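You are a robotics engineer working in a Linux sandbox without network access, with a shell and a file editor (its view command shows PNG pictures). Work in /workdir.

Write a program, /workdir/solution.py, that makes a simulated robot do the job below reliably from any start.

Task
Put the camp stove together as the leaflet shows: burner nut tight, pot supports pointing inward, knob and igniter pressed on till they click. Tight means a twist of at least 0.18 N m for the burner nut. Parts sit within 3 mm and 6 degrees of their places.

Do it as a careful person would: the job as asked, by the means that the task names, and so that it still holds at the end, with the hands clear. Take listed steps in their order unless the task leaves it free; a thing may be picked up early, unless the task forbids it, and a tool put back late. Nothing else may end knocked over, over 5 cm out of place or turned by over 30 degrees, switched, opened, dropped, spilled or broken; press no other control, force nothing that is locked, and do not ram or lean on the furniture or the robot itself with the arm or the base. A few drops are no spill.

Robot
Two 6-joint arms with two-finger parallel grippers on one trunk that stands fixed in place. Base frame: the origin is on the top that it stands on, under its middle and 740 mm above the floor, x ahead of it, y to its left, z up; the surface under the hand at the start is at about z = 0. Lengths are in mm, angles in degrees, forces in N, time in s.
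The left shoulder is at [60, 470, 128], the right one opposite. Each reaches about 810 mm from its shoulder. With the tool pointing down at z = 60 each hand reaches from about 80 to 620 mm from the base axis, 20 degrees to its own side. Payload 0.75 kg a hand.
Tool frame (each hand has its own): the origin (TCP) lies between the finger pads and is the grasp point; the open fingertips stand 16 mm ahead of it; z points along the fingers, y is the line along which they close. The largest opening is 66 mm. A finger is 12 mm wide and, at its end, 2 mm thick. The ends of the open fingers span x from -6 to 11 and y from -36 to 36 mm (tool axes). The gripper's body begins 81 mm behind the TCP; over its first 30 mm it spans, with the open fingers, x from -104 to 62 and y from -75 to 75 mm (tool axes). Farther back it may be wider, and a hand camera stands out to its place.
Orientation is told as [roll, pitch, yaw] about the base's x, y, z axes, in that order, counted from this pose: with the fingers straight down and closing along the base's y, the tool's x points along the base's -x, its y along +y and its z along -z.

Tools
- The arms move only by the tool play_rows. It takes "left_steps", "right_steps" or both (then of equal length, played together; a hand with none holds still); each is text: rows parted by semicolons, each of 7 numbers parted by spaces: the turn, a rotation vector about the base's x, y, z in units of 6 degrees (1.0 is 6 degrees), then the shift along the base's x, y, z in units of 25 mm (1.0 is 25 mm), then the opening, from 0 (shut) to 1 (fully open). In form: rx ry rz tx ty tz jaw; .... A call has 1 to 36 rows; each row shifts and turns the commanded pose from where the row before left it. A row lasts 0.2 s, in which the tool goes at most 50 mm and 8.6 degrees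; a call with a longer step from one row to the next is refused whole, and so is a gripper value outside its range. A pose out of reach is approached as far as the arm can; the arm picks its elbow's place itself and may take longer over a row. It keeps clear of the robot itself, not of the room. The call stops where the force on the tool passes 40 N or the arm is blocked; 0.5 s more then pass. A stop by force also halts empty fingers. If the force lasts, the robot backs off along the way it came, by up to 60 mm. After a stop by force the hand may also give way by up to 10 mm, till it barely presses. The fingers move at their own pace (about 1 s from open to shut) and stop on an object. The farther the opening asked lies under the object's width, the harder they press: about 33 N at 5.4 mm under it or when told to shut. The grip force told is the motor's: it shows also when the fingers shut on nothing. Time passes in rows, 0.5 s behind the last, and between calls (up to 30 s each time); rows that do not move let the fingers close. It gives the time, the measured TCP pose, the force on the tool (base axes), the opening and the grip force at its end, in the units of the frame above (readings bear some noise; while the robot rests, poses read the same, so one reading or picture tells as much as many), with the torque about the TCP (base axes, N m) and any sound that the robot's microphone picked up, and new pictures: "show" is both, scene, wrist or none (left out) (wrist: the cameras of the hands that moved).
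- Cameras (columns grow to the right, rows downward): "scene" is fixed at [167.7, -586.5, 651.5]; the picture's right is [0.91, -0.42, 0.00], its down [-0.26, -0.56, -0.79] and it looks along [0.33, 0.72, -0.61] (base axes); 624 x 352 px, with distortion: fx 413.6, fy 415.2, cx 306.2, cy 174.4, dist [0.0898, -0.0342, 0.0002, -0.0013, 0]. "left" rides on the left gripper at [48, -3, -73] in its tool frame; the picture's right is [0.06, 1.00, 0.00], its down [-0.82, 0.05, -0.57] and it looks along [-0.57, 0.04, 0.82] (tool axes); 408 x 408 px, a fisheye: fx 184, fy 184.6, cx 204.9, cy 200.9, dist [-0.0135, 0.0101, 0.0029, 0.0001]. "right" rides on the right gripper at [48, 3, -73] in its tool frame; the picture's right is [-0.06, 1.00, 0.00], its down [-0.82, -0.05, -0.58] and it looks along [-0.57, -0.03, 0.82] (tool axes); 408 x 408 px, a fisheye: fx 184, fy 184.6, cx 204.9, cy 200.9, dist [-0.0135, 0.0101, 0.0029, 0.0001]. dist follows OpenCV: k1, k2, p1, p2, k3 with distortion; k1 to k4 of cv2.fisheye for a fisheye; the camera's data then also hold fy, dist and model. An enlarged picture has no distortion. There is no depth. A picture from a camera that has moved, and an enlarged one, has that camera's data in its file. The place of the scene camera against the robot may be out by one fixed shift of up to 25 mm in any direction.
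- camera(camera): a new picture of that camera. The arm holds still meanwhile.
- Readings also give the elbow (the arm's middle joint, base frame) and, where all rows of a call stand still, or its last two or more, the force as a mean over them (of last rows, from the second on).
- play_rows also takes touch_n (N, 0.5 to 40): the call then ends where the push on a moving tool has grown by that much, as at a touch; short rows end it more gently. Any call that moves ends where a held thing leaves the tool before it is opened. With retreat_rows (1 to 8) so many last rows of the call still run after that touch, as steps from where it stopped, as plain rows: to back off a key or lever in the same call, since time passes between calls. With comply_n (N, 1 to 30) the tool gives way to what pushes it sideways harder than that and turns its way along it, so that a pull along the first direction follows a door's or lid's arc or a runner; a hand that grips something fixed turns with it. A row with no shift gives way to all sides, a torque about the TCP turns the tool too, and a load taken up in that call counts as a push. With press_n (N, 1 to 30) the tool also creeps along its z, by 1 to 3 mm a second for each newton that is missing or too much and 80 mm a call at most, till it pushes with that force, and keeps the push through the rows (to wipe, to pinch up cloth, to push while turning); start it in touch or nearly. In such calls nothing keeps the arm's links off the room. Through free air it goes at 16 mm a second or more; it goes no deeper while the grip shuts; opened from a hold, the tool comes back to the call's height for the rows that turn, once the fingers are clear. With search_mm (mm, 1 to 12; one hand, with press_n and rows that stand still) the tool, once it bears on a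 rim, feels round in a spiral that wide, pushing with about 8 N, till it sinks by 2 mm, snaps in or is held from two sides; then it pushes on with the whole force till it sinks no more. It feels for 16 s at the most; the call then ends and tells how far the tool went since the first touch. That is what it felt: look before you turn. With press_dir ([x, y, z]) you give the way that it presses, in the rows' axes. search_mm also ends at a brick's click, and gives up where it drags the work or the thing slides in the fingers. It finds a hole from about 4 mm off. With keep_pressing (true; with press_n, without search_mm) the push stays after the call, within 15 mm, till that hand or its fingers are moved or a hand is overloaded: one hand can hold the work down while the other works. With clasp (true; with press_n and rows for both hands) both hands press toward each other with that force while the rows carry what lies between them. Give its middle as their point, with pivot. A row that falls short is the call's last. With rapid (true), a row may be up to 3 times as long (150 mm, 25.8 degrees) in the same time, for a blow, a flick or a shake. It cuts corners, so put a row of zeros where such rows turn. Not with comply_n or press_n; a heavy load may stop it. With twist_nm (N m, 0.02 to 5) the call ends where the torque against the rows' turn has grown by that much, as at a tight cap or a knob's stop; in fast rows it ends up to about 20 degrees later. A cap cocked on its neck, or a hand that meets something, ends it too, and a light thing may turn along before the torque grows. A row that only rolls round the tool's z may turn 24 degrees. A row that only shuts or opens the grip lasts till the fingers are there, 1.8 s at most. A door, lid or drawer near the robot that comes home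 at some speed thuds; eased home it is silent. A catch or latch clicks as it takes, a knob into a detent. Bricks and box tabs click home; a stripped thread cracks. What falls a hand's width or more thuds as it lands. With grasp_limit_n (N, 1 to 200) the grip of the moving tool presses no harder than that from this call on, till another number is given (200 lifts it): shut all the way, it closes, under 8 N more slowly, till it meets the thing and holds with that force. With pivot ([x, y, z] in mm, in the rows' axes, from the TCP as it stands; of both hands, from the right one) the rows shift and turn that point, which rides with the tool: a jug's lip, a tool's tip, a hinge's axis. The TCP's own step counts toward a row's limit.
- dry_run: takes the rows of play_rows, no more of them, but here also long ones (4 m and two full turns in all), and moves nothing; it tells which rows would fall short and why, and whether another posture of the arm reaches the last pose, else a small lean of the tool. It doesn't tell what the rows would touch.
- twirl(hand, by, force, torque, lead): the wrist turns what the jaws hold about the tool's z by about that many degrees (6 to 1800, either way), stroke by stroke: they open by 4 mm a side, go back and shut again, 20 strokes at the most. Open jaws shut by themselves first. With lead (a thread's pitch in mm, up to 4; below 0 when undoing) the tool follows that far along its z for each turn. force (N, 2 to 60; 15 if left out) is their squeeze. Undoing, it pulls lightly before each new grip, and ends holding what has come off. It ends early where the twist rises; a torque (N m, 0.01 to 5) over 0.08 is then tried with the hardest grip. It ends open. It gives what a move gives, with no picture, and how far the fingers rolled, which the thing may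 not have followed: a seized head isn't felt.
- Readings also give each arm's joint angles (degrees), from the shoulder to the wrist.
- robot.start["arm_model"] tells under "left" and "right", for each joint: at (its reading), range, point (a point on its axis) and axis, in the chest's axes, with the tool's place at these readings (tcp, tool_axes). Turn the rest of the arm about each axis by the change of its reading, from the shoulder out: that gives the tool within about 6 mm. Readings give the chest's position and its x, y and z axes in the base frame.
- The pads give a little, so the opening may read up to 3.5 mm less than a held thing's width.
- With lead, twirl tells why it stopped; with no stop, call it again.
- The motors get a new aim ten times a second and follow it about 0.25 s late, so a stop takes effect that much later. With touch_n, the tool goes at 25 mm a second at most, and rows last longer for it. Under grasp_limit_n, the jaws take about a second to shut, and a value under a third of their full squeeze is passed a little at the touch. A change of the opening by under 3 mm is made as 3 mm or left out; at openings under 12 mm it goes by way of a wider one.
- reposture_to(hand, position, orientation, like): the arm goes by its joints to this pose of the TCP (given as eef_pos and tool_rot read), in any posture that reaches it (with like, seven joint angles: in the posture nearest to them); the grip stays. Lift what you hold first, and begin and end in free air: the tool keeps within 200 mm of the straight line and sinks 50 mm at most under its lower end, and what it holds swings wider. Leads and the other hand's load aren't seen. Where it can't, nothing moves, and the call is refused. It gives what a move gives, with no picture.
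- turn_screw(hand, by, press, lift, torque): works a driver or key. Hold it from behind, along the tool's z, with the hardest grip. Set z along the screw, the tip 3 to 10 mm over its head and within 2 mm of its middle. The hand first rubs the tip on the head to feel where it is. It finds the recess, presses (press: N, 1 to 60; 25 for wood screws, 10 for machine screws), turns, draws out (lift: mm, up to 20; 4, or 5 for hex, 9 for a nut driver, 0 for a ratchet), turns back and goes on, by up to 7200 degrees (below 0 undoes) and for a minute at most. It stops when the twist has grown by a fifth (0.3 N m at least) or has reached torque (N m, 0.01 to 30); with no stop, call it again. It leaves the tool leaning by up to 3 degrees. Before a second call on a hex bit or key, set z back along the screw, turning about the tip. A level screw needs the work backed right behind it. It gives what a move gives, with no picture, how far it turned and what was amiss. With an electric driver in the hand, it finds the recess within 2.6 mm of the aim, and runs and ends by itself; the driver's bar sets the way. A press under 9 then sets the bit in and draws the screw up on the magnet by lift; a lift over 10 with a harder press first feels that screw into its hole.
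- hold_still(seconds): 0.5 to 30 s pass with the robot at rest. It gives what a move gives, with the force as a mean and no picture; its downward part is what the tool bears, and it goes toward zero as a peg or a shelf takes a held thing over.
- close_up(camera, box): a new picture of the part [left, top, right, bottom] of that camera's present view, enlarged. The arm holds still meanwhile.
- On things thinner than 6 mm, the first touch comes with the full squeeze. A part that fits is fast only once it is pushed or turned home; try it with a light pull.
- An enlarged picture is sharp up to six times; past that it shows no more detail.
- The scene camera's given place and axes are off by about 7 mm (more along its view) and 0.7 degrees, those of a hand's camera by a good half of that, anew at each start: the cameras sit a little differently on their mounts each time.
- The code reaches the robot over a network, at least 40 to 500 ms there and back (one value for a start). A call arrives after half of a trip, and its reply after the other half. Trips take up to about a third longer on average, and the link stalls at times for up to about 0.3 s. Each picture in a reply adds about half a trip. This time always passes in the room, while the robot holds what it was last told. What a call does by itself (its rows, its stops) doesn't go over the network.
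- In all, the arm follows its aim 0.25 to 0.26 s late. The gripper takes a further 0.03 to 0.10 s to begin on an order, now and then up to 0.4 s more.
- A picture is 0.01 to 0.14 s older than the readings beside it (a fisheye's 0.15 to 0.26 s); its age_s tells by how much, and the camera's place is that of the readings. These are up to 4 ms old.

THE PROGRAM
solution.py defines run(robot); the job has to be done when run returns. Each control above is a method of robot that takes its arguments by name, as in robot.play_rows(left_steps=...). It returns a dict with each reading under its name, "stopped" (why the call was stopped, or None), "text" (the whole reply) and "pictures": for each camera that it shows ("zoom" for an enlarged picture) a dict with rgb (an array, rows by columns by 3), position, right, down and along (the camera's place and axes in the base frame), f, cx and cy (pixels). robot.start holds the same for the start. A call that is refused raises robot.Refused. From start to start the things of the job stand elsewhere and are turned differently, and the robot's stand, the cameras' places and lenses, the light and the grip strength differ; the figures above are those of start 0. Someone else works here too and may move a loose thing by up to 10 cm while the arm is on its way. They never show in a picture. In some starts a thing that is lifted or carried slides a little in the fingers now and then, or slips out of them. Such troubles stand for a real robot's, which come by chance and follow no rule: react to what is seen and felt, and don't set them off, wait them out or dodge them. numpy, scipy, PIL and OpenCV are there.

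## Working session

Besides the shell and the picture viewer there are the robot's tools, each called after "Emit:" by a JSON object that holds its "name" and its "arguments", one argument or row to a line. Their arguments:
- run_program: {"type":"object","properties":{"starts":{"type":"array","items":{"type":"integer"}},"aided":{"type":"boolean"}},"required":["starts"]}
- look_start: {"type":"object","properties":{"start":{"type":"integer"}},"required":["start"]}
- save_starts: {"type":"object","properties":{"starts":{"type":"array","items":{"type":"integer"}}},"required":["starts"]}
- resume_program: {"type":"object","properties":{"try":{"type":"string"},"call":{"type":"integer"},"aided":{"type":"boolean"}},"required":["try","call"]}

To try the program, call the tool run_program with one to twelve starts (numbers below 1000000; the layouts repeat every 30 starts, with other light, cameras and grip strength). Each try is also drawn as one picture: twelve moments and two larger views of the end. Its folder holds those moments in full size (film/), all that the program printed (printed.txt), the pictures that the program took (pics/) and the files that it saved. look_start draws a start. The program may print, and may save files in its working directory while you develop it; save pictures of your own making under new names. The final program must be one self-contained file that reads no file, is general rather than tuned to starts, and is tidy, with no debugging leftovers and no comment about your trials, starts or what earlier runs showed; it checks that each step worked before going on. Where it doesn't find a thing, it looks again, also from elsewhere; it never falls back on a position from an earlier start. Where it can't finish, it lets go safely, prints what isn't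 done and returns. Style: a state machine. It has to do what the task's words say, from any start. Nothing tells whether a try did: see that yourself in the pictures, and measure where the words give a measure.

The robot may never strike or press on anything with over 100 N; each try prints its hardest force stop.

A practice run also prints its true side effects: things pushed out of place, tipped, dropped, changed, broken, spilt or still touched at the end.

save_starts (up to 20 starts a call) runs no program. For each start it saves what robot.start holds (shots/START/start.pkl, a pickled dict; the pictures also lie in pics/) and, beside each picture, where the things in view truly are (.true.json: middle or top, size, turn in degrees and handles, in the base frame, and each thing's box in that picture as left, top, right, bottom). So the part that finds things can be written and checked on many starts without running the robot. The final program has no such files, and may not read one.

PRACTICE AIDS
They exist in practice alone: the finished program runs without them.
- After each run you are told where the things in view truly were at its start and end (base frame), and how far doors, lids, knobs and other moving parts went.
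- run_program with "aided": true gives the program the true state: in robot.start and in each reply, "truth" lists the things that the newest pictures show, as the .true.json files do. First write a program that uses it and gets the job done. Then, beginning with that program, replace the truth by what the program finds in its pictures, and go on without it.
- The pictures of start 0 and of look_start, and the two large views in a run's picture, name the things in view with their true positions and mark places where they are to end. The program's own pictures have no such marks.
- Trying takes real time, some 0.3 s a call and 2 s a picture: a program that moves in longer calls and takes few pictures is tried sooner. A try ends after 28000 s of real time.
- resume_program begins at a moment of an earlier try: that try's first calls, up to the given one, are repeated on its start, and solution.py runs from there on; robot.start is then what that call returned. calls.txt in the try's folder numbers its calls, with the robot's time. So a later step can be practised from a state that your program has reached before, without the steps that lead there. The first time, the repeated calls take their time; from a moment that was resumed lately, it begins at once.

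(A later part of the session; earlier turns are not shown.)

```bash
cd /workdir && cat src/00*.py src/10_geometry.py src/20_shapes.py
```

```text
"""Puts a camp stove together with two arms, guided by the hand cameras.

Lengths are in mm and angles in degrees. A pose is a 4 x 4 matrix in the robot's
base frame unless its name says otherwise.
"""
from dataclasses import dataclass, replace
from enum import Enum, IntEnum, auto
from functools import cache, cached_property

import cv2
import numpy as np
from scipy.ndimage import map_coordinates
from scipy.optimize import least_squares
from scipy.spatial.transform import Rotation


class Trouble(Exception):
    """A step did not work out."""


# ---------------------------------------------------------------- geometry

def shift(x=0.0, y=0.0, z=0.0):
    pose = np.eye(4)
    pose[:3, 3] = x, y, z
    return pose


def about_y(angle):
    c, s = np.cos(np.radians(angle)), np.sin(np.radians(angle))
    return np.array([[c, 0, s, 0], [0, 1, 0, 0], [-s, 0, c, 0], [0, 0, 0, 1]])


def about_z(angle):
    c, s = np.cos(np.radians(angle)), np.sin(np.radians(angle))
    return np.array([[c, -s, 0, 0], [s, c, 0, 0], [0, 0, 1, 0], [0, 0, 0, 1]])


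def from_vector(vector):
    """The pose of a rotation vector and a shift, given as six numbers."""
    pose = shift(*vector[3:])
    pose[:3, :3] = Rotation.from_rotvec(np.radians(vector[:3])).as_matrix()
    return pose


def to_vector(pose):
    return np.r_[np.degrees(Rotation.from_matrix(pose[:3, :3]).as_rotvec()), pose[:3, 3]]


def inverse(pose):
    result = np.eye(4)
    result[:3, :3] = pose[:3, :3].T
    result[:3, 3] = -pose[:3, :3].T @ pose[:3, 3]
    return result


def carry(pose, points):
    """Points of the pose's own frame, told in the frame that the pose is given in."""
    return np.asarray(points, float) @ pose[:3, :3].T + pose[:3, 3]


def origin(pose):
    return pose[:3, 3]


def length(vectors):
    return np.linalg.norm(vectors, axis=-1)


def unit(vectors):
    return vectors / np.maximum(length(vectors), 1e-9)[..., None]


def bearing(vector):
    return np.degrees(np.arctan2(vector[1], vector[0]))


def wrap(angle):
    return (angle + 180) % 360 - 180


def lean(pose):
    """How far the pose's z axis is from upright."""
    return np.degrees(np.arccos(np.clip(pose[2, 2], -1, 1)))


def angle_between(poses, pose):
    """How far each of the poses is turned against one pose."""
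    return np.degrees(np.arccos(np.clip(((poses[..., :3, :3] * pose[:3, :3]).sum((-1, -2)) - 1) / 2, -1, 1)))


def turned_about(point, rotation, pose):
    """The pose, turned by a rotation vector about a point."""
    return from_vector(np.r_[rotation, point]) @ shift(*-np.asarray(point)) @ pose


def standing(x, y, yaw=0.0, z=0.0):
    return shift(x, y, z) @ about_z(yaw)


def pointing_down(yaw, tilt=0.0):
    """A tool whose camera looks toward yaw and whose fingers are raised that way by tilt."""
    return about_z(yaw) @ about_y(180 - tilt)


# -------------------------------------------------------------- kinematics

UPPER_ARM, ELBOW_SET, FOREARM, HAND = 300.0, 60.0, 300.0, 200.0
# Narrower than the joints' ranges: a stretched arm or a straight wrist moves badly.
JOINT_LOW = np.array([-170.0, -95.0, 33.0, -150.0, 12.0, -172.0])
JOINT_HIGH = np.array([170.0, 68.0, 160.0, 150.0, 121.0, 172.0])


def forward(shoulder, q):
    return (shift(*shoulder) @ about_z(q[0]) @ about_y(q[1]) @ shift(ELBOW_SET, 0, UPPER_ARM)
            @ about_y(q[2]) @ shift(z=FOREARM)
            @ about_z(q[3]) @ about_y(q[4]) @ about_z(q[5]) @ shift(z=HAND))


def backward(shoulder, poses):
    """The joint angles of one or many tool poses, elbow up; the arm is straight if it is too far."""
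    x, y, z = np.moveaxis(poses[..., :3, 3] - HAND * poses[..., :3, 2] - shoulder, -1, 0)
    upper, kink = np.hypot(UPPER_ARM, ELBOW_SET), np.arctan2(ELBOW_SET, UPPER_ARM)
    bend = np.arccos(np.clip((x * x + y * y + z * z - upper ** 2 - FOREARM ** 2) / (2 * upper * FOREARM), -1, 1))
    turn = np.arctan2(y, x)
    rise = np.arctan2(np.hypot(x, y), z) - np.arctan2(FOREARM * np.sin(bend), upper + FOREARM * np.cos(bend))
    side = np.stack([-np.sin(turn), np.cos(turn), 0 * turn], -1)
    along = np.stack([np.cos(turn) * np.sin(rise + bend), np.sin(turn) * np.sin(rise + bend), np.cos(rise + bend)], -1)
    hand = np.stack([np.cross(side, along), side, along], -2) @ poses[..., :3, :3]
    return np.degrees(np.stack([turn, rise - kink, bend + kink, np.arctan2(hand[..., 1, 2], hand[..., 0, 2]),
                                np.arccos(np.clip(hand[..., 2, 2], -1, 1)),
                                np.arctan2(hand[..., 2, 1], -hand[..., 2, 0])], -1))


# ------------------------------------------------------------ solids and edges

@dataclass(frozen=True)
class Solid:
    """A box between two corners in its pose's frame, or the upright cylinder within that box."""
    low: np.ndarray
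    high: np.ndarray
    round: bool
    pose: np.ndarray

    def moved(self, pose):
        return replace(self, pose=pose @ self.pose)

    def distance(self, points):
        points = carry(inverse(self.pose), points)
        gaps = np.maximum(self.low - points, points - self.high)
        if self.round:
            gaps = np.stack([length(points[..., :2]) - self.high[0], gaps[..., 2]], -1)
        return length(np.maximum(gaps, 0)) + np.minimum(gaps.max(-1), 0)

    def hides(self, points, eye, margin):
        """Which points the solid, grown by the margin, hides from the eye."""
        points, eye = carry(inverse(self.pose), points), carry(inverse(self.pose), eye)
        ray = np.where(np.abs(eye - points) < 1e-6, 1e-6, eye - points)
        enter, leave = np.sort([(self.low - margin - points) / ray, (self.high + margin - points) / ray], axis=0)
        enter, leave = np.maximum(enter.max(1), 0), np.minimum(leave.min(1), 1)
        if not self.round:
            return enter < leave
        nearest = np.clip(-(points * ray)[:, :2].sum(1) / (ray[:, :2] ** 2).sum(1), enter, leave)
        return (enter < leave) & (length((points + nearest[:, None] * ray)[:, :2]) < self.high[0] + margin)


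def box(low, high):
    return Solid(np.array(low, float), np.array(high, float), False, np.eye(4))


def cylinder(radius, low, high, x=0.0, y=0.0):
    return Solid(np.array([-radius, -radius, low]), np.array([radius, radius, high]), True, shift(x, y))


def footprint(solids, height):
    """Gives a function that tells how far points of the table lie outside the solids' cut at this height."""
    return lambda points: np.min([solid.distance(points + (0, 0, height)) for solid in solids], axis=0)


def unhidden(points, eye, solids, margin):
    seen = np.ones(len(points), bool)
    for solid in solids:
        seen &= ~solid.hides(points, eye, margin)
    return seen


# What an edge's inner side has more of than its outer side, as red, green, blue.
ANY, WHITER, GREENER = np.zeros(3), np.array([0.4, 0.4, 0.8]), np.array([-1.2, 1.0, 0.2])
DARKER, YELLOWER, BLUER = np.full(3, -0.6), np.array([0.9, 0.4, 0]), np.array([-0.8, 0, 1.3])


def edge_line(start, end, count, inward=(0, 0, 0), contrast=ANY):
    """Edge samples, one to a row: place, direction, inner side and contrast."""
    start, end = np.array(start, float), np.array(end, float)
    along = 0.1 + 0.8 * (np.arange(count) + 0.5) / count
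    return np.c_[start + along[:, None] * (end - start),
                 np.tile(np.r_[unit(end - start), unit(np.array(inward, float)), contrast], (count, 1))]


def edge_arc(centre, radius, count, contrast=ANY, first=0.0, last=360.0):
    angle = np.radians(np.linspace(first, last, count, endpoint=False))
    out = np.c_[np.cos(angle), np.sin(angle), 0 * angle]
    return np.c_[centre + radius * out, np.cross([0, 0, 1], out), -out, np.tile(contrast, (count, 1))]


def edge_rectangle(half_x, half_y, counts, contrast):
    edges = []
    for s in (1, -1):
        edges.append(edge_line((-half_x, s * half_y, 0), (half_x, s * half_y, 0), counts[0], (0, -s, 0), contrast))
        edges.append(edge_line((s * half_x, -half_y, 0), (s * half_x, half_y, 0), counts[1], (-s, 0, 0), contrast))
    return np.vstack(edges)


def carry_edges(pose, edges):
    turn = pose[:3, :3].T
    return np.c_[carry(pose, edges[:, :3]), edges[:, 3:6] @ turn, edges[:, 6:9] @ turn, edges[:, 9:]]


# ---------------------------------------------------------------- the hand

# The fingertips' middle and end in the tool frame, and the widest opening.
TIP_X, TIP_Z, OPENING = 3.5, 16.0, 66.0
FINGERTIPS = shift(TIP_X, 0, TIP_Z)


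def finger_corners(width, side):
    """A finger's outline as its camera sees it, from its back over the tip to its far edge."""
    corners = np.array([(8.76, 10.8, -4), (4.97, 1.38, TIP_Z), (4.97, -0.07, TIP_Z),
                        (-4.96, -0.07, TIP_Z), (-12, 1.87, -4)])
    return (corners + (TIP_X, width / 2, 0)) * (1, side, 1)


def finger_edges(width):
    edges = []
    for side in (1, -1):
        back, outer, near, far, flank = finger_corners(width, side)
        edges += [edge_line(back, outer, 12, (0, 0, -1), DARKER), edge_line(outer, near, 2, (0, 0, -1), DARKER),
                  edge_line(near, far, 12, (0, side, 0), DARKER), edge_line(far, flank, 12, (0, side, 0), DARKER)]
    return np.vstack(edges)


def behind_fingers(points, eye, width, margin=0.012):
    """Which points, given in the tool frame, lie in line with a finger as seen from the eye."""
    rays = unit(points - eye)
    hidden = np.zeros(len(points), bool)
    for side in (1, -1):
        corners = finger_corners(width, side) - eye
        normals = unit(np.cross(corners[:-1], corners[1:]))
        normals *= np.sign(normals @ (corners[0] + corners[-1]))[:, None]
        hidden |= (rays @ normals.T > -margin).all(-1)
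    return hidden


@cache
def hand_balls(width):
    """Balls that cover the hand at an opening: their middles in the tool frame, and their radii."""
    balls = []
    for back in (0, 5, 10, 16, 23, 31, 40, 50, 61):
        balls += [(x, side * (width / 2 + out), TIP_Z - back, 0.6 + 0.09 * back)
                  for x in np.linspace(-1.5 - 0.385 * back, 8.5 + 0.35 * back, 3)
                  for out in (0, min(2 + 0.46 * back, 26)) for side in (1, -1)]
    balls += [(x, y, z, 8) for x in (-18, 22) for y in np.linspace(-74, 74, 11) for z in (-68, -95)]
    balls += [(x, y, z, 6) for x in (44, 62) for y in (-8, 8) for z in (-70, -91)]
    balls += [(x, y, z, 8) for x in (-33, -55, -83, -111) for y in (-21, 0, 21) for z in (-92, -133)]
    balls += [(0, 0, z, 45) for z in (-130, -165, -200)]
    balls = np.array(balls)
    return balls[:, :3], balls[:, 3]


@dataclass(frozen=True)
class Grip:
    """A way to hold a thing."""
    held: np.ndarray    # the thing's pose in the tool frame
    tilt: float         # between the fingers and the thing's axis
    cost: float


def grip_down_to(height, tilt, yaw=0.0, cost=0.0, x=TIP_X):
    """The grip whose fingertips reach down to this height, with the thing's z axis at the tool's x."""
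    inset = 5.0
    height += inset * (abs(np.cos(np.radians(tilt))) + abs(np.sin(np.radians(tilt))))
    return Grip(inverse(shift(z=height) @ pointing_down(yaw, tilt) @ shift(-x, 0, inset - TIP_Z)), tilt, cost)


# --------------------------------------------------------------- the things

class Colour(IntEnum):
    WOOD = 0
    DARK = 1
    GREY = 2
    BRASS = 3
    COPPER = 4
    RED = 5
    GREEN = 6
    HIDDEN = 7


ANY_SPIN = np.array([about_z(angle) for angle in range(0, 360, 10)])
TILTS = {0: 0.0, 10: 0.15, 20: 0.4, 30: 0.9, 40: 1.8, -15: 0.8}     # and what each costs


class Turned:
    """A round part. Its frame has the origin at the middle of its foot and z along its axis."""
    spins = ANY_SPIN

    def __init__(self, name, cylinders, circles, paint, bite, tilts=TILTS):
        """Takes its cylinders (radius, from z, to z), the circles that show as edges (radius, z), the
        colours that show on circles (colour, radius, z), and how far below its top the fingertips reach."""
        self.name, self.cylinders, self.circles, self.paint, self.bite = name, cylinders, circles, paint, bite
        self.solids = [cylinder(*sizes) for sizes in cylinders]
        self.radius = max(radius for radius, _, _ in cylinders)
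        self.height = max(high for _, _, high in cylinders)
        self.width = 2 * self.radius
        self.colour = paint[0][0]
        self.grips = [grip_down_to(self.height - bite, tilt, cost=cost) for tilt, cost in tilts.items()]
        self.landmarks = np.vstack([edge_arc((0, 0, z), self.radius, 8)[:, :3] for z in (0, self.height)])
        # How it rests on the table: a slim part on its side, another on its foot.
        self.lying = self.height > self.width
        self.rest = shift(z=self.radius) @ about_y(90) @ shift(z=-self.height / 2) if self.lying else np.eye(4)

    def edges(self, eye):
        """The edges that are seen from the eye, in the thing's frame."""
        edges = [edge_arc((0, 0, z), radius, int(14 + 2 * radius)) for radius, z in self.circles]
        for radius, low, high in self.cylinders:
            spread = np.degrees(np.arccos(min(1.0, radius / max(length(eye[:2]), 1e-6))))
            if spread > 30:
                for side in (1, -1):
                    x, y, _ = carry(about_z(bearing(eye) + side * spread), (radius, 0, 0))
                    edges.append(edge_line((x, y, low), (x, y, high), int(2 + (high - low) / 2.5)))
        edges = np.vstack(edges)
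        return edges[unhidden(edges[:, :3], eye, self.solids, -0.15)]


class Support:
    """A pot support. Its frame has the origin under its leg and its arm along -x."""
    name, width, bite = "pot support", 5.0, 16.0
    spins = np.eye(4)[None]
    solids = [box((-7, -2.5, 0), (7, 2.5, 72)), box((-30, -2.5, 58), (10, 2.5, 72))]
    landmarks = np.array([(7, 0, 0), (-7, 0, 0), (10, 0, 74), (-30, 0, 74)], float)
    # The camera sees the foot only from the side without the arm.
    grips = [grip_down_to(58, 0, 180), grip_down_to(58, 15, 180, 1.5), grip_down_to(58, -15, 180, 2.0),
             grip_down_to(58, 0, 0, 4.0), grip_down_to(58, 15, 0, 4.5)]

    def edges(self, eye):
        ridge = [(10 - 4 * k, 74 - 1.5 * (k % 2)) for k in range(11)]
        edges = [edge_line((x, -2.5, z), (x, 2.5, z), 2) for x, z in ridge[1:-1]]
        edges += [edge_line((x, -2.5, z), (x, 2.5, z), 6, (-x, 0, 0), BLUER) for x, z in (ridge[0], ridge[-1])]
        edges.append(edge_line((7, -2.5, 0), (7, 2.5, 0), 8))
        for y in (2.5, -2.5):
            edges += [edge_line((a[0], y, a[1]), (b[0], y, b[1]), 3, (0, -y, 0), BLUER)
                      for a, b in zip(ridge, ridge[1:])]
            edges += [edge_line((7, y, 0), (7, y, 50), 20), edge_line((10, y, 66), (10, y, 74), 4)]
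        edges = np.vstack(edges)
        return edges[unhidden(edges[:, :3], eye, self.solids, -0.3)]


class Stove:
    """The stove's base. Its frame has the origin under the burner post and the control tab along -y."""
    name, width, bite = "stove base", 9.0, 25.0
    spins = ANY_SPIN
    radius, top, tab_side, tab_end, post_top = 80.0, 20.5, 52.0, 126.0, 85.0
    stem, hole = (28.0, -104.0, 34.0), (-30.0, -104.0, 20.5)
    sockets = [about_z(45 + 90 * k) @ shift(60, 0, 39) for k in range(4)]
    solids = ([cylinder(radius, 0, top), box((-tab_side, -tab_end, 0), (tab_side, 0, top)),
               cylinder(4.5, top, post_top), cylinder(3, top, stem[2], *stem[:2])]
              + [box((-12, -7, -18), (12, 7, 0)).moved(socket) for socket in sockets])
    landmarks = np.vstack([edge_arc((0, 0, top), radius, 16)[:, :3],
                           [(x, -y, 20) for x in (-52, 0, 52, 64) for y in (90, 126)]])
    grips = [grip_down_to(height, tilt, cost=cost + extra)
             for height, extra in ((60, 0), (77, 2)) for tilt, cost in TILTS.items()]

    def edges(self, eye):
        side, end, top = self.tab_side, self.tab_end, self.top
        rim = np.vstack([edge_arc((0, 0, 16.8), self.radius, 50, GREENER, -45, 225),
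                         edge_line((-side, -end, top), (side, -end, top), 18, (0, 1, 0), GREENER)]
                        + [edge_line((x, -66, top), (x, -end, top), 12, (-x, 0, 0), GREENER) for x in (side, -side)])
        wall_seen = (unit(eye - rim[:, :3]) * rim[:, 6:9]).sum(1) < 0
        rim[wall_seen, 9:] = -0.8 * DARKER
        socket = np.vstack([edge_rectangle(12, 7, (7, 4), WHITER), edge_rectangle(7.35, 2.8, (5, 2), -WHITER)])
        return np.vstack([rim, edge_arc(self.hole, 6.1, 14, DARKER), edge_arc(self.stem, 2.05, 6, YELLOWER),
                          edge_arc((0, 0, self.post_top), 3.05, 8, YELLOWER)]
                         + [carry_edges(place, socket) for place in self.sockets])


class Block:
    """The wooden block that the supports stand in. Its frame has the origin under their middle."""
    name = "wooden block"
    solids = [box((-75, -57.5, 0), (75, 122.5, 20))]
    slots = [standing(x, y, 0 if x > 0 else 180, 6) for x in (44, -44) for y in (32.5, -32.5)]
    hole = (0, 92, 20)


class Leaflet:
    """The leaflet's stand. Its frame has the origin under the middle of its front edge and x to its back."""
    name = "leaflet"
    solids = [box((0, -210, -9), (193, 210, 4)), box((-4, -215, 0), (30, 215, 310)).moved(about_y(30))]


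COLLAR = Turned("air collar", [(12, 0, 18)], [(11.65, 18), (6.17, 18), (12, 0.2)], [(Colour.BRASS, 9, 18)], 13)
GUARD = Turned("wind guard", [(29, 0, 13)], [(29, 13), (27.4, 13), (29, 0)], [(Colour.GREY, 18, 13)], 10)
HEAD = Turned("burner head", [(19, 0, 23)], [(18.7, 23), (6.2, 23), (19, 0.2)], [(Colour.COPPER, 13, 23)], 10)
DISC = Turned("flame disc", [(23, 0, 9)], [(22.75, 9), (6.17, 9), (23, 0.2)], [(Colour.DARK, 15, 9)], 7.5)
NUT = Turned("burner nut", [(13, 0, 12)], [(12.65, 12), (5.55, 12), (13, 0.2)], [(Colour.BRASS, 9, 12)], 10)
KNOB = Turned("gas knob", [(15, 0, 17), (13, 17, 19)], [(13, 19), (15, 17), (15, 0)], [(Colour.RED, 9, 19)], 15)
IGNITER = Turned("igniter", [(6, 1.5, 14), (10, 14, 27), (6.5, 27, 33)],
                 [(4.5, 0), (6, 1.5), (10, 14), (10, 27), (6.5, 33)],
                 [(Colour.DARK, 10, 20), (Colour.DARK, 6, 6), (Colour.COPPER, 6.5, 30.5)], 16.5,
                 {**TILTS, -45: 0.0, -40: 0.3, -90: 0.0, 90: 0.0, -70: 0.4, 110: 0.4, -110: 0.8, 70: 0.8, 130: 1.5})
SUPPORT, STOVE, BLOCK, LEAFLET = Support(), Stove(), Block(), Leaflet()
TWIST_GRIP = grip_down_to(3.0, 0, x=0.0)    # holds the nut on the wrist's axis

TABLE = box((-70, -900, -50), (900, 900, 0))
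ROBOT = [cylinder(50, 0, 55), cylinder(33, 55, 105), cylinder(22, 105, 600, -8),
         cylinder(105, 0, 25, 55, 470), cylinder(105, 0, 25, 55, -470),
         cylinder(70, 25, 170, 60, 470), cylinder(70, 25, 170, 60, -470)]


@dataclass(frozen=True, eq=False)
class Seat:
    """Where a part belongs."""
    pose: np.ndarray    # in the stove's frame
    entry: float        # how far above it the part first meets the stove
    push: float = 3.0   # N, the most that seating it may take
    clicks: bool = False


def post_seat(height):
    return Seat(shift(z=height), STOVE.post_top - height)


SOCKET_SEATS = [Seat(socket @ shift(z=-15), 15, 8) for socket in STOVE.sockets]

# The leaflet's steps: each part and the seats that it may take.
STEPS = ([(COLLAR, [post_seat(22)]), (GUARD, [post_seat(40)]), (HEAD, [post_seat(43)]), (DISC, [post_seat(66)]),
          (NUT, [post_seat(75)])] + 4 * [(SUPPORT, SOCKET_SEATS)]
         + [(IGNITER, [Seat(shift(*STOVE.hole[:2], 6.5), 14, 30, True)]),
            (KNOB, [Seat(shift(*STOVE.stem[:2], 21.5), 12.5, 30, True)])])

cat: 'src/00*.py': No such file or directory
```

```bash
cd /workdir && cat src/30_vision.py src/40_arm.py
```

```text
# ------------------------------------------------------------------ vision

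TABLE_COLOUR = np.array([1.0, 0.9, 0.75], np.float32)
# Each Colour against the table's, in logarithms: brightness, red over green, blue over green.
TINTS = np.array([(-0.08, 0.01, -0.03), (-0.78, -0.10, 0.20), (-0.03, -0.08, 0.13), (-0.08, 0.05, -0.50),
                  (-0.30, 0.26, -0.39), (-0.65, 0.64, 0.09), (-0.22, -0.37, 0.0)], np.float32)
CELL = 2.0  # of the maps in which things are sought


def camera_pose(picture):
    pose = shift(*picture["position"])
    axes = np.array([picture["right"], picture["down"], picture["along"]], float).T
    pose[:3, :3] = Rotation.from_matrix(axes).as_matrix()
    return pose


def lens_pixels(picture, points):
    """Where points of the camera's frame show in a picture."""
    centre = np.array([picture["cx"], picture["cy"]])
    if picture.get("model") != "fisheye":
        return centre + picture["f"] * points[..., :2] / np.maximum(points[..., 2:], 1e-3)
    off = np.maximum(length(points[..., :2]), 1e-9)
    angle = np.arctan2(off, points[..., 2])
    bent = angle * np.polyval(np.r_[picture["dist"][::-1], 1], angle ** 2)
    return centre + points[..., :2] * (bent / off)[..., None] * (picture["f"], picture["fy"])


def wood_colour(rgb):
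    """The table's colour in a picture, or None if too little of it shows."""
    pixels = cv2.blur(rgb.astype(np.float32), (3, 3))[::3, ::3].reshape(-1, 3) + 1
    red, green, blue = pixels.T
    wood = (red > 70) & (red < 252) & (np.abs(green / red - 0.9) < 0.08) & (np.abs(blue / red - 0.76) < 0.12)
    return np.median(pixels[wood], axis=0) if wood.mean() > 0.12 else None


def classify(colours):
    """The Colour nearest to each of these balanced colours."""
    red, green, blue = np.moveaxis(np.log((colours + 0.03) / (TABLE_COLOUR + 0.03)), -1, 0)
    tints = np.stack([green, red - green, blue - green], -1)
    return length((tints[..., None, :] - TINTS) * np.float32([0.35, 1.0, 0.8])).argmin(-1)


def map_cells(xs, ys, height):
    x, y = np.meshgrid(xs, ys, indexing="ij")
    return np.stack([x, y, np.full(x.shape, height)], -1)


def best_place(cells, inner, outer, outline, reach, yaws):
    """Lays an outline over a map at each place and yaw; gives the best score and that pose.

    outline(points) tells how far points lie outside the thing, which is no wider than reach
    about its origin. The score is the mean of inner within it plus the mean of outer round it.
    """
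    span = CELL * np.arange(-int(reach / CELL) - 8, int(reach / CELL) + 9)
    best = -np.inf, None
    for yaw in yaws:
        gap = outline(carry(about_z(-yaw), map_cells(span, span, 0.0)))
        within, around = (gap < 0).astype(np.float32), ((gap > 4) & (gap < 14)).astype(np.float32)
        scores = (cv2.filter2D(inner, -1, within / within.sum(), borderType=cv2.BORDER_CONSTANT)
                  + cv2.filter2D(outer, -1, around / around.sum(), borderType=cv2.BORDER_CONSTANT))
        if scores.max() > best[0]:
            best = scores.max(), standing(*cells.reshape(-1, 3)[scores.argmax(), :2], yaw)
    return best


@dataclass
class Match:
    """A shape laid over a picture."""
    pose: np.ndarray
    share: float        # of its visible edge samples, those that were found
    found: int
    spread: np.ndarray  # covariance of the pose, in its own frame


class View:
    """A hand camera's picture, balanced on the table's colour, with the camera's true place."""

    def __init__(self, picture, arm):
        self.picture = picture
        self.joints = backward(arm.shoulder, camera_pose(picture) @ inverse(arm.told_mount))
        self.arm = arm
        self.width = arm.width
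        self.colour = picture["rgb"].astype(np.float32) * (TABLE_COLOUR / arm.wood)
        self.smooth = cv2.GaussianBlur(self.colour, (0, 0), 0.8)
        self.size = np.array(self.colour.shape[1::-1])

    @property
    def tool(self):
        return self.arm.pose_at(self.joints)

    @property
    def camera(self):
        return self.tool @ self.arm.mount

    def eye_in(self, pose):
        return carry(inverse(pose), origin(self.camera))

    def pixels(self, pose, points):
        return lens_pixels(self.picture, carry(inverse(self.camera) @ pose, points))

    def shows(self, pose, points, blockers):
        """Which points of a thing are in the picture and behind neither a finger nor a blocker."""
        pixels = self.pixels(pose, points)
        return (((pixels > 3) & (pixels < self.size - 4)).all(-1)
                & ~behind_fingers(carry(inverse(self.tool) @ pose, points), origin(self.arm.mount), self.width)
                & unhidden(carry(pose, points), origin(self.camera), blockers, 1.0))

    def colours_at(self, pose, points):
        x, y = np.clip(np.rint(self.pixels(pose, points)), 0, self.size - 1).astype(int).T
        return self.smooth[y, x]

    # Seeking things in a wide picture

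    @cached_property
    def labels(self):
        """The Colour of each pixel; the hand and the picture's rim count as hidden."""
        labels = classify(self.colour)
        y, x = np.indices(labels.shape)
        labels[(np.hypot(x - self.picture["cx"], y - self.picture["cy"]) > 185) | (y > 330)] = Colour.HIDDEN
        for side in (1, -1):
            tip = self.pixels(self.tool, finger_corners(self.width, side)[2])
            out, down = side * (x - tip[0]), y - tip[1]
            labels[(out > 0.25 * down - 7) & (down > 0.2 * out - 7)] = Colour.HIDDEN
        return labels

    def labels_at(self, points):
        x, y = np.moveaxis(np.clip(np.rint(self.pixels(np.eye(4), points)), 0, self.size - 1).astype(int), -1, 0)
        return self.labels[y, x]

    def seek(self, colour, height, outline, reach, yaws=(0,), known=()):
        """Seeks an outline of this colour at this height, apart from the known solids; see best_place."""
        x, y, _ = origin(self.camera)
        cells = map_cells(np.arange(x - 200, x + 380, CELL), np.arange(y - 300, y + 300, CELL), height)
        labels = self.labels_at(cells)
        coloured = np.flatnonzero(labels == colour)
        free = unhidden(cells.reshape(-1, 3)[coloured], origin(self.camera), known, 5.0)
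        labels.flat[coloured[~free]] = Colour.HIDDEN
        gains = np.full(len(Colour), 0.3, np.float32)
        gains[[Colour.WOOD, Colour.HIDDEN, colour]] = -0.3, -0.5, 1.0
        return best_place(cells, gains[labels], -(labels == colour).astype(np.float32), outline, reach, yaws)

    # Fitting a shape's edges

    def _normals(self, pose, edges):
        """The samples' pixels, and the directions across their edges toward the inner side."""
        here, ahead, inner = self.pixels(pose, edges[:, :3] + 0.1 * np.stack([0 * edges[:, :3], edges[:, 3:6],
                                                                              edges[:, 6:9]]))
        normals = unit(ahead - here)[:, ::-1] * (-1, 1)
        return here, normals * np.where(((inner - here) * normals).sum(1) < 0, -1, 1)[:, None]

    @staticmethod
    def _strength(step, contrast):
        return np.where(contrast.any(-1), (step * contrast).sum(-1), length(step))

    def _candidates(self, pose, edges, reach, turns):
        """The few poses within reach (along the pose's axes) at which the edges fit roughly."""
        middle = edges[:, :3].mean(0)
        eye = self.eye_in(pose)
        distance = length(eye - middle)
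        sight = unit(eye - middle)
        across = unit(np.cross(sight, (0.1, 0.2, 1.0)))
        axes = np.array([across, np.cross(sight, across), sight])
        pixel = 1 / length(np.diff(self.pixels(pose, [middle, middle + across]), axis=0))[0]
        blur = np.clip(max(reach) / pixel / 16, 1.5, 4.0)
        step = 1.3 * blur * pixel
        steps = step * np.array([1, 1, min(8.0, 0.7 * distance / length(edges[:, :3] - middle).max())])
        counts = (np.abs(axes) @ reach / steps).astype(int)
        grid = np.stack(np.meshgrid(*[s * np.arange(-n, n + 1) for s, n in zip(steps, counts)]), -1).reshape(-1, 3) @ axes
        grid = grid[(np.abs(grid) <= np.array(reach) + step).all(1)].astype(np.float32)
        soft = cv2.GaussianBlur(self.colour, (0, 0), blur)
        slope_y, slope_x = (np.pad(s * 2.5 * blur, ((1, 1), (1, 1), (0, 0))) for s in np.gradient(soft, axis=(0, 1)))
        few = edges[::1 + len(edges) // 130]
        contrast = few[:, 9:].astype(np.float32)
        found = []
        for turn in turns:
            turned = pose @ turned_about(middle, turn, np.eye(4))
            normals = self._normals(turned, few)[1].astype(np.float32)
            for some in np.array_split(grid, 1 + len(grid) // 3000):
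                pixels = np.rint(self.pixels(turned, few[:, :3] + some[:, None])) + 1
                x, y = np.clip(pixels, 0, self.size + 1).astype(int).transpose(2, 0, 1)
                rise = slope_x[y, x] * normals[:, :1] + slope_y[y, x] * normals[:, 1:]
                score = np.tanh(self._strength(rise, contrast) / 0.3).sum(1)
                found += [(score[i], turned, some[i]) for i in np.argsort(-score)[:12]]
        chosen = []
        for _, turned, move in sorted(found, key=lambda item: -item[0]):
            if len(chosen) < 4 and all(np.abs(axes @ (move - other) / steps).max() > 1.5 for _, other in chosen):
                chosen.append((turned, move))
        return [turned @ shift(*move) for turned, move in chosen], 2 * blur

    def _trace(self, pose, edges, reach):
        """For each sample, the nearest strong edge within reach (pixels) across it."""
        pixels, normals = self._normals(pose, edges)
        offsets = np.arange(-np.ceil(reach) - 1.5, np.ceil(reach) + 1.6, 0.5)
        x, y = (pixels[:, None] + offsets[:, None] * normals[:, None]).transpose(2, 0, 1)
        profile = np.stack([map_coordinates(self.smooth[..., c], [y, x], order=1, mode="nearest") for c in range(3)], -1)
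        strength = self._strength(profile[:, 4:] - profile[:, :-4], edges[:, None, 9:])
        before, peak, after, offsets = strength[:, :-2], strength[:, 1:-1], strength[:, 2:], offsets[3:-3]
        worth = np.where((peak >= before) & (peak > after) & (peak > 0.045), np.sqrt(np.abs(peak)), 0)
        best = (np.arange(len(edges)), (worth * np.exp(-(offsets / reach) ** 2)).argmax(1))
        fine = 0.25 * (before - after)[best] / np.minimum((before - 2 * peak + after)[best], -1e-9)
        ok = worth[best] > 0
        return ok, (pixels + (offsets[best[1]] + np.where(ok, fine, 0))[:, None] * normals)[ok], normals[ok]

    def _refine(self, pose, outline, expected, doubt, reach):
        """Draws the outline onto the picture's edges, held to the expected pose by its doubt."""
        nudges = [from_vector(1e-3 * axis) for axis in np.eye(6)]
        prior = np.diag(1 / np.square(doubt))
        for span in (reach, 0.7 * reach, 0.5 * reach, 2.5, 2.0):
            span = max(span, 2.0)
            edges = outline(pose)
            if len(edges) < 12:
                return None
            ok, marks, normals = self._trace(pose, edges, span)
            points = edges[ok, :3]
            for _ in range(3):
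                moved = np.stack([points] + [carry(nudge, points) for nudge in nudges])
                gaps = ((self.pixels(pose, moved) - marks) * normals).sum(-1)
                jacobian = (gaps[1:] - gaps[0]).T / 1e-3
                weights = 1 / (1 + (gaps[0] / (0.3 * span)) ** 2) / (0.5 * span) ** 2
                information = jacobian.T @ (weights[:, None] * jacobian)
                pull = jacobian.T @ (weights * gaps[0]) + prior @ to_vector(inverse(expected) @ pose)
                pose = pose @ from_vector(-np.linalg.solve(information + prior, pull))
        found = np.exp(-(gaps[0] / 1.3) ** 2).sum()
        return Match(pose, found / len(edges), int(found), np.linalg.inv(information + 1e-4 * np.eye(6)))

    def match(self, expected, edges_from, reach, doubt, turns=((0, 0, 0),), blockers=None):
        """Finds a shape near its expected pose; edges_from(eye) gives its edges in its own frame.

        It is sought within reach along its axes and at these turns (rotation vectors). doubt is how
        far each of its three turns and three shifts may be off. Without blockers, nothing hides it.
        """
        def outline(pose):
            edges = edges_from(self.eye_in(pose))
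            return edges if blockers is None else edges[self.shows(pose, edges[:, :3], blockers)]

        nothing = Match(expected, 0.0, 0, np.eye(6))
        if len(outline(expected)) < 12:
            return nothing
        starts, span = self._candidates(expected, outline(expected), reach, turns)
        matches = [self._refine(start, outline, expected, np.array(doubt, float), span) for start in starts]
        return max(filter(None, matches), key=lambda match: match.share * match.found, default=nothing)

    def match_resting(self, shape, expected, blockers, reach, swivel=0.0, sag=0.5, rise=5.0):
        """Finds a thing that may have slid by reach, swivelled, risen or sunk, and seem tilted by sag."""
        up = expected[2, :3]
        upright = np.abs(up) > 0.7
        turns = np.linspace(-swivel, swivel, 1 + 2 * int(swivel / 3))[:, None] * up
        doubt = np.r_[np.where(upright, swivel + 2, sag), np.where(upright, rise, reach)]
        return self.match(expected, shape.edges, np.where(upright, rise, reach), doubt, turns, blockers)

    def paint_share(self, shape, pose, blockers):
        """How much of a round part's paint shows in its own colour at this pose."""
        shares = []
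        for colour, radius, height in shape.paint:
            points = edge_arc((0, 0, height), radius, 24)[:, :3]
            points = points[self.shows(pose, points, blockers) & unhidden(points, self.eye_in(pose), shape.solids, -0.15)]
            if len(points):
                shares.append(np.mean(classify(self.colours_at(pose, points)) == colour))
        return np.mean(shares) if shares else 0.0


# -------------------------------------------------------------------- arms

# How far each joint's command must lead before friction lets the joint move.
STICTION = np.array([0.08, 0.60, 0.27, 0.11, 0.13, 0.09])
STIFFNESS = np.radians([43e3, 265e3, 227e3, 10e3, 37e3, 10.4e3])   # N mm for a degree of lead


class Link:
    """The way to the robot; it keeps the newest readings and counts the clicks that are heard."""

    def __init__(self, robot):
        self.robot = robot
        self.readings = dict(robot.start)
        self.snaps = 0

    def call(self, control, **arguments):
        try:
            reply = getattr(self.robot, control)(**arguments)
        except self.robot.Refused as refusal:
            raise Trouble(f"{control} was refused: {refusal}") from refusal
        self.readings.update(reply)
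        self.snaps += any(line.startswith("heard") and ("snap" in line or "click" in line)
                          for line in reply["text"].splitlines())
        return reply


class Arm:
    """One arm. Its poses are true ones: the readings, put right by what its camera has seen."""

    def __init__(self, link, side):
        self.link, self.side = link, side
        start = link.robot.start
        self.shoulder = np.add(start["arm_model"][side]["point"][1], start["chest position"])
        self.sign = np.sign(self.shoulder[1])
        self.lens = start["pictures"][side]
        self.told_mount = inverse(self._read_pose()) @ camera_pose(self.lens)
        self.fingers_mount = self.mount = self.told_mount
        self.offsets = np.zeros(6)
        self.aim = self.joints
        self.jaw = OPENING
        self.wood = np.array([195.0, 175.0, 146.0], np.float32)
        self.balance(self.lens)

    def _read_pose(self):
        pose = shift(*self.link.readings[self.side + "_eef_pos"])
        pose[:3, :3] = Rotation.from_euler("xyz", self.link.readings[self.side + "_tool_rot"], degrees=True).as_matrix()
        return pose @ about_y(180)

    @property
    def joints(self):
        return backward(self.shoulder, self._read_pose())

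    @property
    def width(self):
        return self.link.readings[self.side + "_width"]

    @property
    def twist(self):
        """The torque with which the hand turns what it holds clockwise."""
        return -np.dot(self.link.readings[self.side + "_wrist_torque"], self.pose[:3, 2])

    @property
    def pose(self):
        return self.pose_at(self.joints)

    def pose_at(self, joints):
        return forward(self.shoulder, joints + self.offsets)

    def joints_for(self, poses):
        return backward(self.shoulder, poses) - self.offsets

    def slack(self, poses):
        """How far the joint nearest to its limit is from it at each pose; below 0 it is out of reach."""
        joints = self.joints_for(poses)
        return np.minimum(joints - JOINT_LOW, JOINT_HIGH - joints).min(-1)

    def azimuth(self, point):
        return bearing(np.asarray(point)[:2] - self.shoulder[:2])

    # Moving

    def _rows(self, aims):
        """The rows that take the command through these joint angles, cut to the allowed size."""
        rows, last = [], self.aim
        for aim in aims:
            a, b = forward(self.shoulder, last), forward(self.shoulder, aim)
            most = 8.0 if (aim - last)[:5].any() else 22.0
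            pieces = 1 + int(max(angle_between(a, b) / most, length(origin(b) - origin(a)) / 45))
            for k in range(1, pieces + 1):
                b = forward(self.shoulder, last + (aim - last) * k / pieces)
                numbers = np.r_[to_vector(b @ inverse(a))[:3] / 6, (origin(b) - origin(a)) / 25, self.jaw / OPENING]
                rows.append(" ".join(f"{number:.4f}" for number in numbers))
                a = b
            last = aim
        return rows

    def command(self, aims, **options):
        """Plays commanded joint angles and gives the reply."""
        rows = self._rows(aims)
        self.aim = np.array(aims[-1])
        for first in range(0, len(rows), 36):
            reply = self.link.call("play_rows", **{self.side + "_steps": ";".join(rows[first:first + 36])}, **options)
            if reply["stopped"] or "out of reach" in reply["text"]:
                self.aim = self.joints
                break
        return reply

    def follow(self, path, rest=1, touching=False, **options):
        """Moves through joint angles, each joint's command leading by its friction."""
        before = self.joints
        lead = np.clip(self.aim - before, -STICTION, STICTION)
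        aims, last = [], before
        for k, joints in enumerate(path):
            ahead = path[min(k + 1, len(path) - 1)] - last
            lead = np.where(np.abs(ahead) > 0.04, np.sign(ahead) * STICTION, lead)
            aims.append(joints + lead)
            last = joints
        reply = self.command(aims + aims[-1:] * rest, **options)
        if not touching:
            if reply["stopped"] or "out of reach" in reply["text"]:
                raise Trouble(f"the {self.side} arm was held up ({reply['stopped'] or 'out of reach'})")
            now = self.joints
            moved = (now - before) * np.sign(lead) > 0.12
            self.aim = now + np.where(moved, np.sign(lead) * STICTION, np.clip(self.aim - now, -STICTION, STICTION))
        return reply

    def line(self, start, end, step):
        """Joint angles along the straight way between two poses, easing in and out."""
        turn, move = to_vector(end @ inverse(start))[:3], origin(end) - origin(start)
        count = 1 + int(1.3 * max(length(move) / step, length(turn) / 6))
        share = np.arange(1, count + 1) / count
        share = 0.4 * share + 0.6 * share ** 2 * (3 - 2 * share)
        return [self.joints_for(shift(*s * move) @ turned_about(origin(start), s * turn, start)) for s in share]

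    def swing(self, start, end):
        """Joint angles along the joints' own straight way between two poses."""
        first, last = self.joints_for(start), self.joints_for(end)
        count = 1 + int(max(np.abs(last - first).max() / 7, length(origin(end) - origin(start)) / 32))
        return [first + (last - first) * k / count for k in range(1, count + 1)]

    def glide(self, pose, step=15.0, **options):
        return self.follow(self.line(self.pose, pose, step), **options)

    def settle(self, pose, point=FINGERTIPS, across=0.6, height=1.2, tries=4):
        """Corrects the hand till a point of it is where it would be at the pose; tells if it is."""
        for attempt in range(tries + 1):
            miss = origin(self.pose @ point) - origin(pose @ point)
            if length(miss[:2]) < across and abs(miss[2]) < height:
                return True
            if attempt < tries:
                self.follow([self.joints_for(pose)], rest=2)
        return False

    def strain(self, joints, point, force):
        """The lead that makes the joints push with this force (a vector) at a point of the tool."""
        places = np.array([origin(self.pose_at(joints + nudge) @ point) for nudge in 1e-3 * np.eye(6)])
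        rates = (places - origin(self.pose_at(joints) @ point)) / 1e-3
        return np.degrees(rates @ force) / STIFFNESS

    def press(self, pose, point, force, rows=6):
        """Moves toward the pose while a downward push at a point of the tool grows to this force."""
        start, joints = self.aim, self.joints_for(pose)
        strain = self.strain(joints, point, (0, 0, -force))
        end = joints + strain + np.clip(3 * strain, -STICTION, STICTION)
        return self.command([start + (end - start) * min(1, k / rows) for k in range(1, rows + 3)])

    def feel_in(self, force, width):
        """Lets the robot feel round for the hole under what it holds, and push that down it."""
        self.link.call("play_rows", **{self.side + "_steps": ";".join(self._rows([self.aim] * 3))},
                       press_n=force, search_mm=width, press_dir=[0, 0, -1])
        self.aim = self.joints

    def roll(self, angle, step=8.0, **options):
        """Turns the wrist alone, to this commanded angle."""
        start, count = self.aim, 1 + int(abs(angle - self.aim[5]) / step)
        return self.command([np.r_[start[:5], start[5] + (angle - start[5]) * min(1, k / count)]
                             for k in range(1, count + 3)], **options)

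    def relax(self):
        self.command([self.joints] * 2)

    def set_jaw(self, width):
        self.jaw = float(np.clip(width, 0, OPENING))
        self.command([self.aim] * 2)

    # Seeing

    def balance(self, picture):
        wood = wood_colour(picture["rgb"])
        if wood is not None:
            self.wood = wood

    def look(self):
        picture = self.link.call("camera", camera=self.side)["pictures"][self.side]
        self.balance(picture)
        return View(picture, self)

    def look_at(self, points, margin=0.0):
        """An enlarged picture that takes in these points and a margin round them."""
        local = carry(inverse(self.pose @ self.mount), np.atleast_2d(points))
        pixels = lens_pixels(self.lens, local)
        extra = self.lens["f"] * np.arctan(margin / length(local))[:, None]
        low, high = (pixels - extra).min(0), (pixels + extra).max(0)
        middle, half = (low + high) / 2, np.maximum((high - low) / 2, 22)
        margins = np.where(half < 45, 15, 45)   # a wide picture is stretched too much near the rim
        low, high = np.clip(middle - half, margins, 320), np.clip(middle + half, 88, 408 - margins)
        reply = self.link.call("close_up", camera=self.side, box=[int(v) for v in np.r_[low, high]])
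        return View(reply["pictures"]["zoom"], self)

    def find_fingers(self):
        """Finds where the camera really sits, from how the open fingers show in it."""
        edges = carry_edges(inverse(FINGERTIPS), finger_edges(self.width))
        view = self.look_at(carry(self.pose @ FINGERTIPS, edges[:, :3]), 12)
        expected = view.tool @ FINGERTIPS
        match = view.match(expected, lambda eye: edges, (14, 12, 14), (0.3, 0.3, 0.3, 8, 8, 8))
        if match.share < 0.6:
            raise Trouble(f"the {self.side} camera does not make out its fingers")
        self.fingers_mount = self.mount = FINGERTIPS @ inverse(match.pose) @ view.camera


class Calibration:
    """Works out the arms' joint offsets from the poses in which their cameras saw the stove."""
    DOUBT = np.r_[[1.8] * 6, [0.25] * 3, 0.7, 0.7, 0.3]
    LOOSENESS = np.diag(np.square([0.15, 0.15, 0.15, 0.7, 0.7, 0.7]))

    def __init__(self, arms):
        self.arms = arms
        self.errors = np.zeros((len(arms), 12))
        self.places = []      # x, y and yaw of the stove, one for each spell in which it stood still
        self.sightings = []

    def _mount(self, index, errors):
        return FINGERTIPS @ from_vector(errors[6:]) @ inverse(FINGERTIPS) @ self.arms[index].fingers_mount

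    def new_spell(self, pose):
        self.places.append(np.r_[origin(pose)[:2], bearing(pose[:3, 0])])

    def add(self, view, match):
        """Takes in a sighting of the stove and gives how far it is from the best fit."""
        whiten = np.linalg.inv(np.linalg.cholesky(match.spread + self.LOOSENESS))
        self.sightings.append((self.arms.index(view.arm), view.joints, inverse(match.pose) @ view.camera,
                               whiten, len(self.places) - 1))
        size = self.errors.size

        def misfits(x):
            errors, places = x[:size].reshape(self.errors.shape), x[size:].reshape(-1, 3)
            mounts = [self._mount(index, row) for index, row in enumerate(errors)]
            parts = [(errors / self.DOUBT).ravel()]
            for index, joints, camera_in_stove, weight, spell in self.sightings:
                camera = forward(self.arms[index].shoulder, joints + errors[index, :6]) @ mounts[index]
                parts.append(weight @ to_vector(camera_in_stove @ inverse(camera) @ standing(*places[spell])))
            return np.concatenate(parts)

        fit = least_squares(misfits, np.r_[self.errors.ravel(), np.ravel(self.places)], loss="soft_l1",
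                            f_scale=2.0, xtol=1e-5, ftol=1e-4)
        self.errors, self.places = fit.x[:size].reshape(self.errors.shape), list(fit.x[size:].reshape(-1, 3))
        for index, arm in enumerate(self.arms):
            arm.offsets, arm.mount = self.errors[index, :6], self._mount(index, self.errors[index])
        return length(fit.fun[-6:])
```

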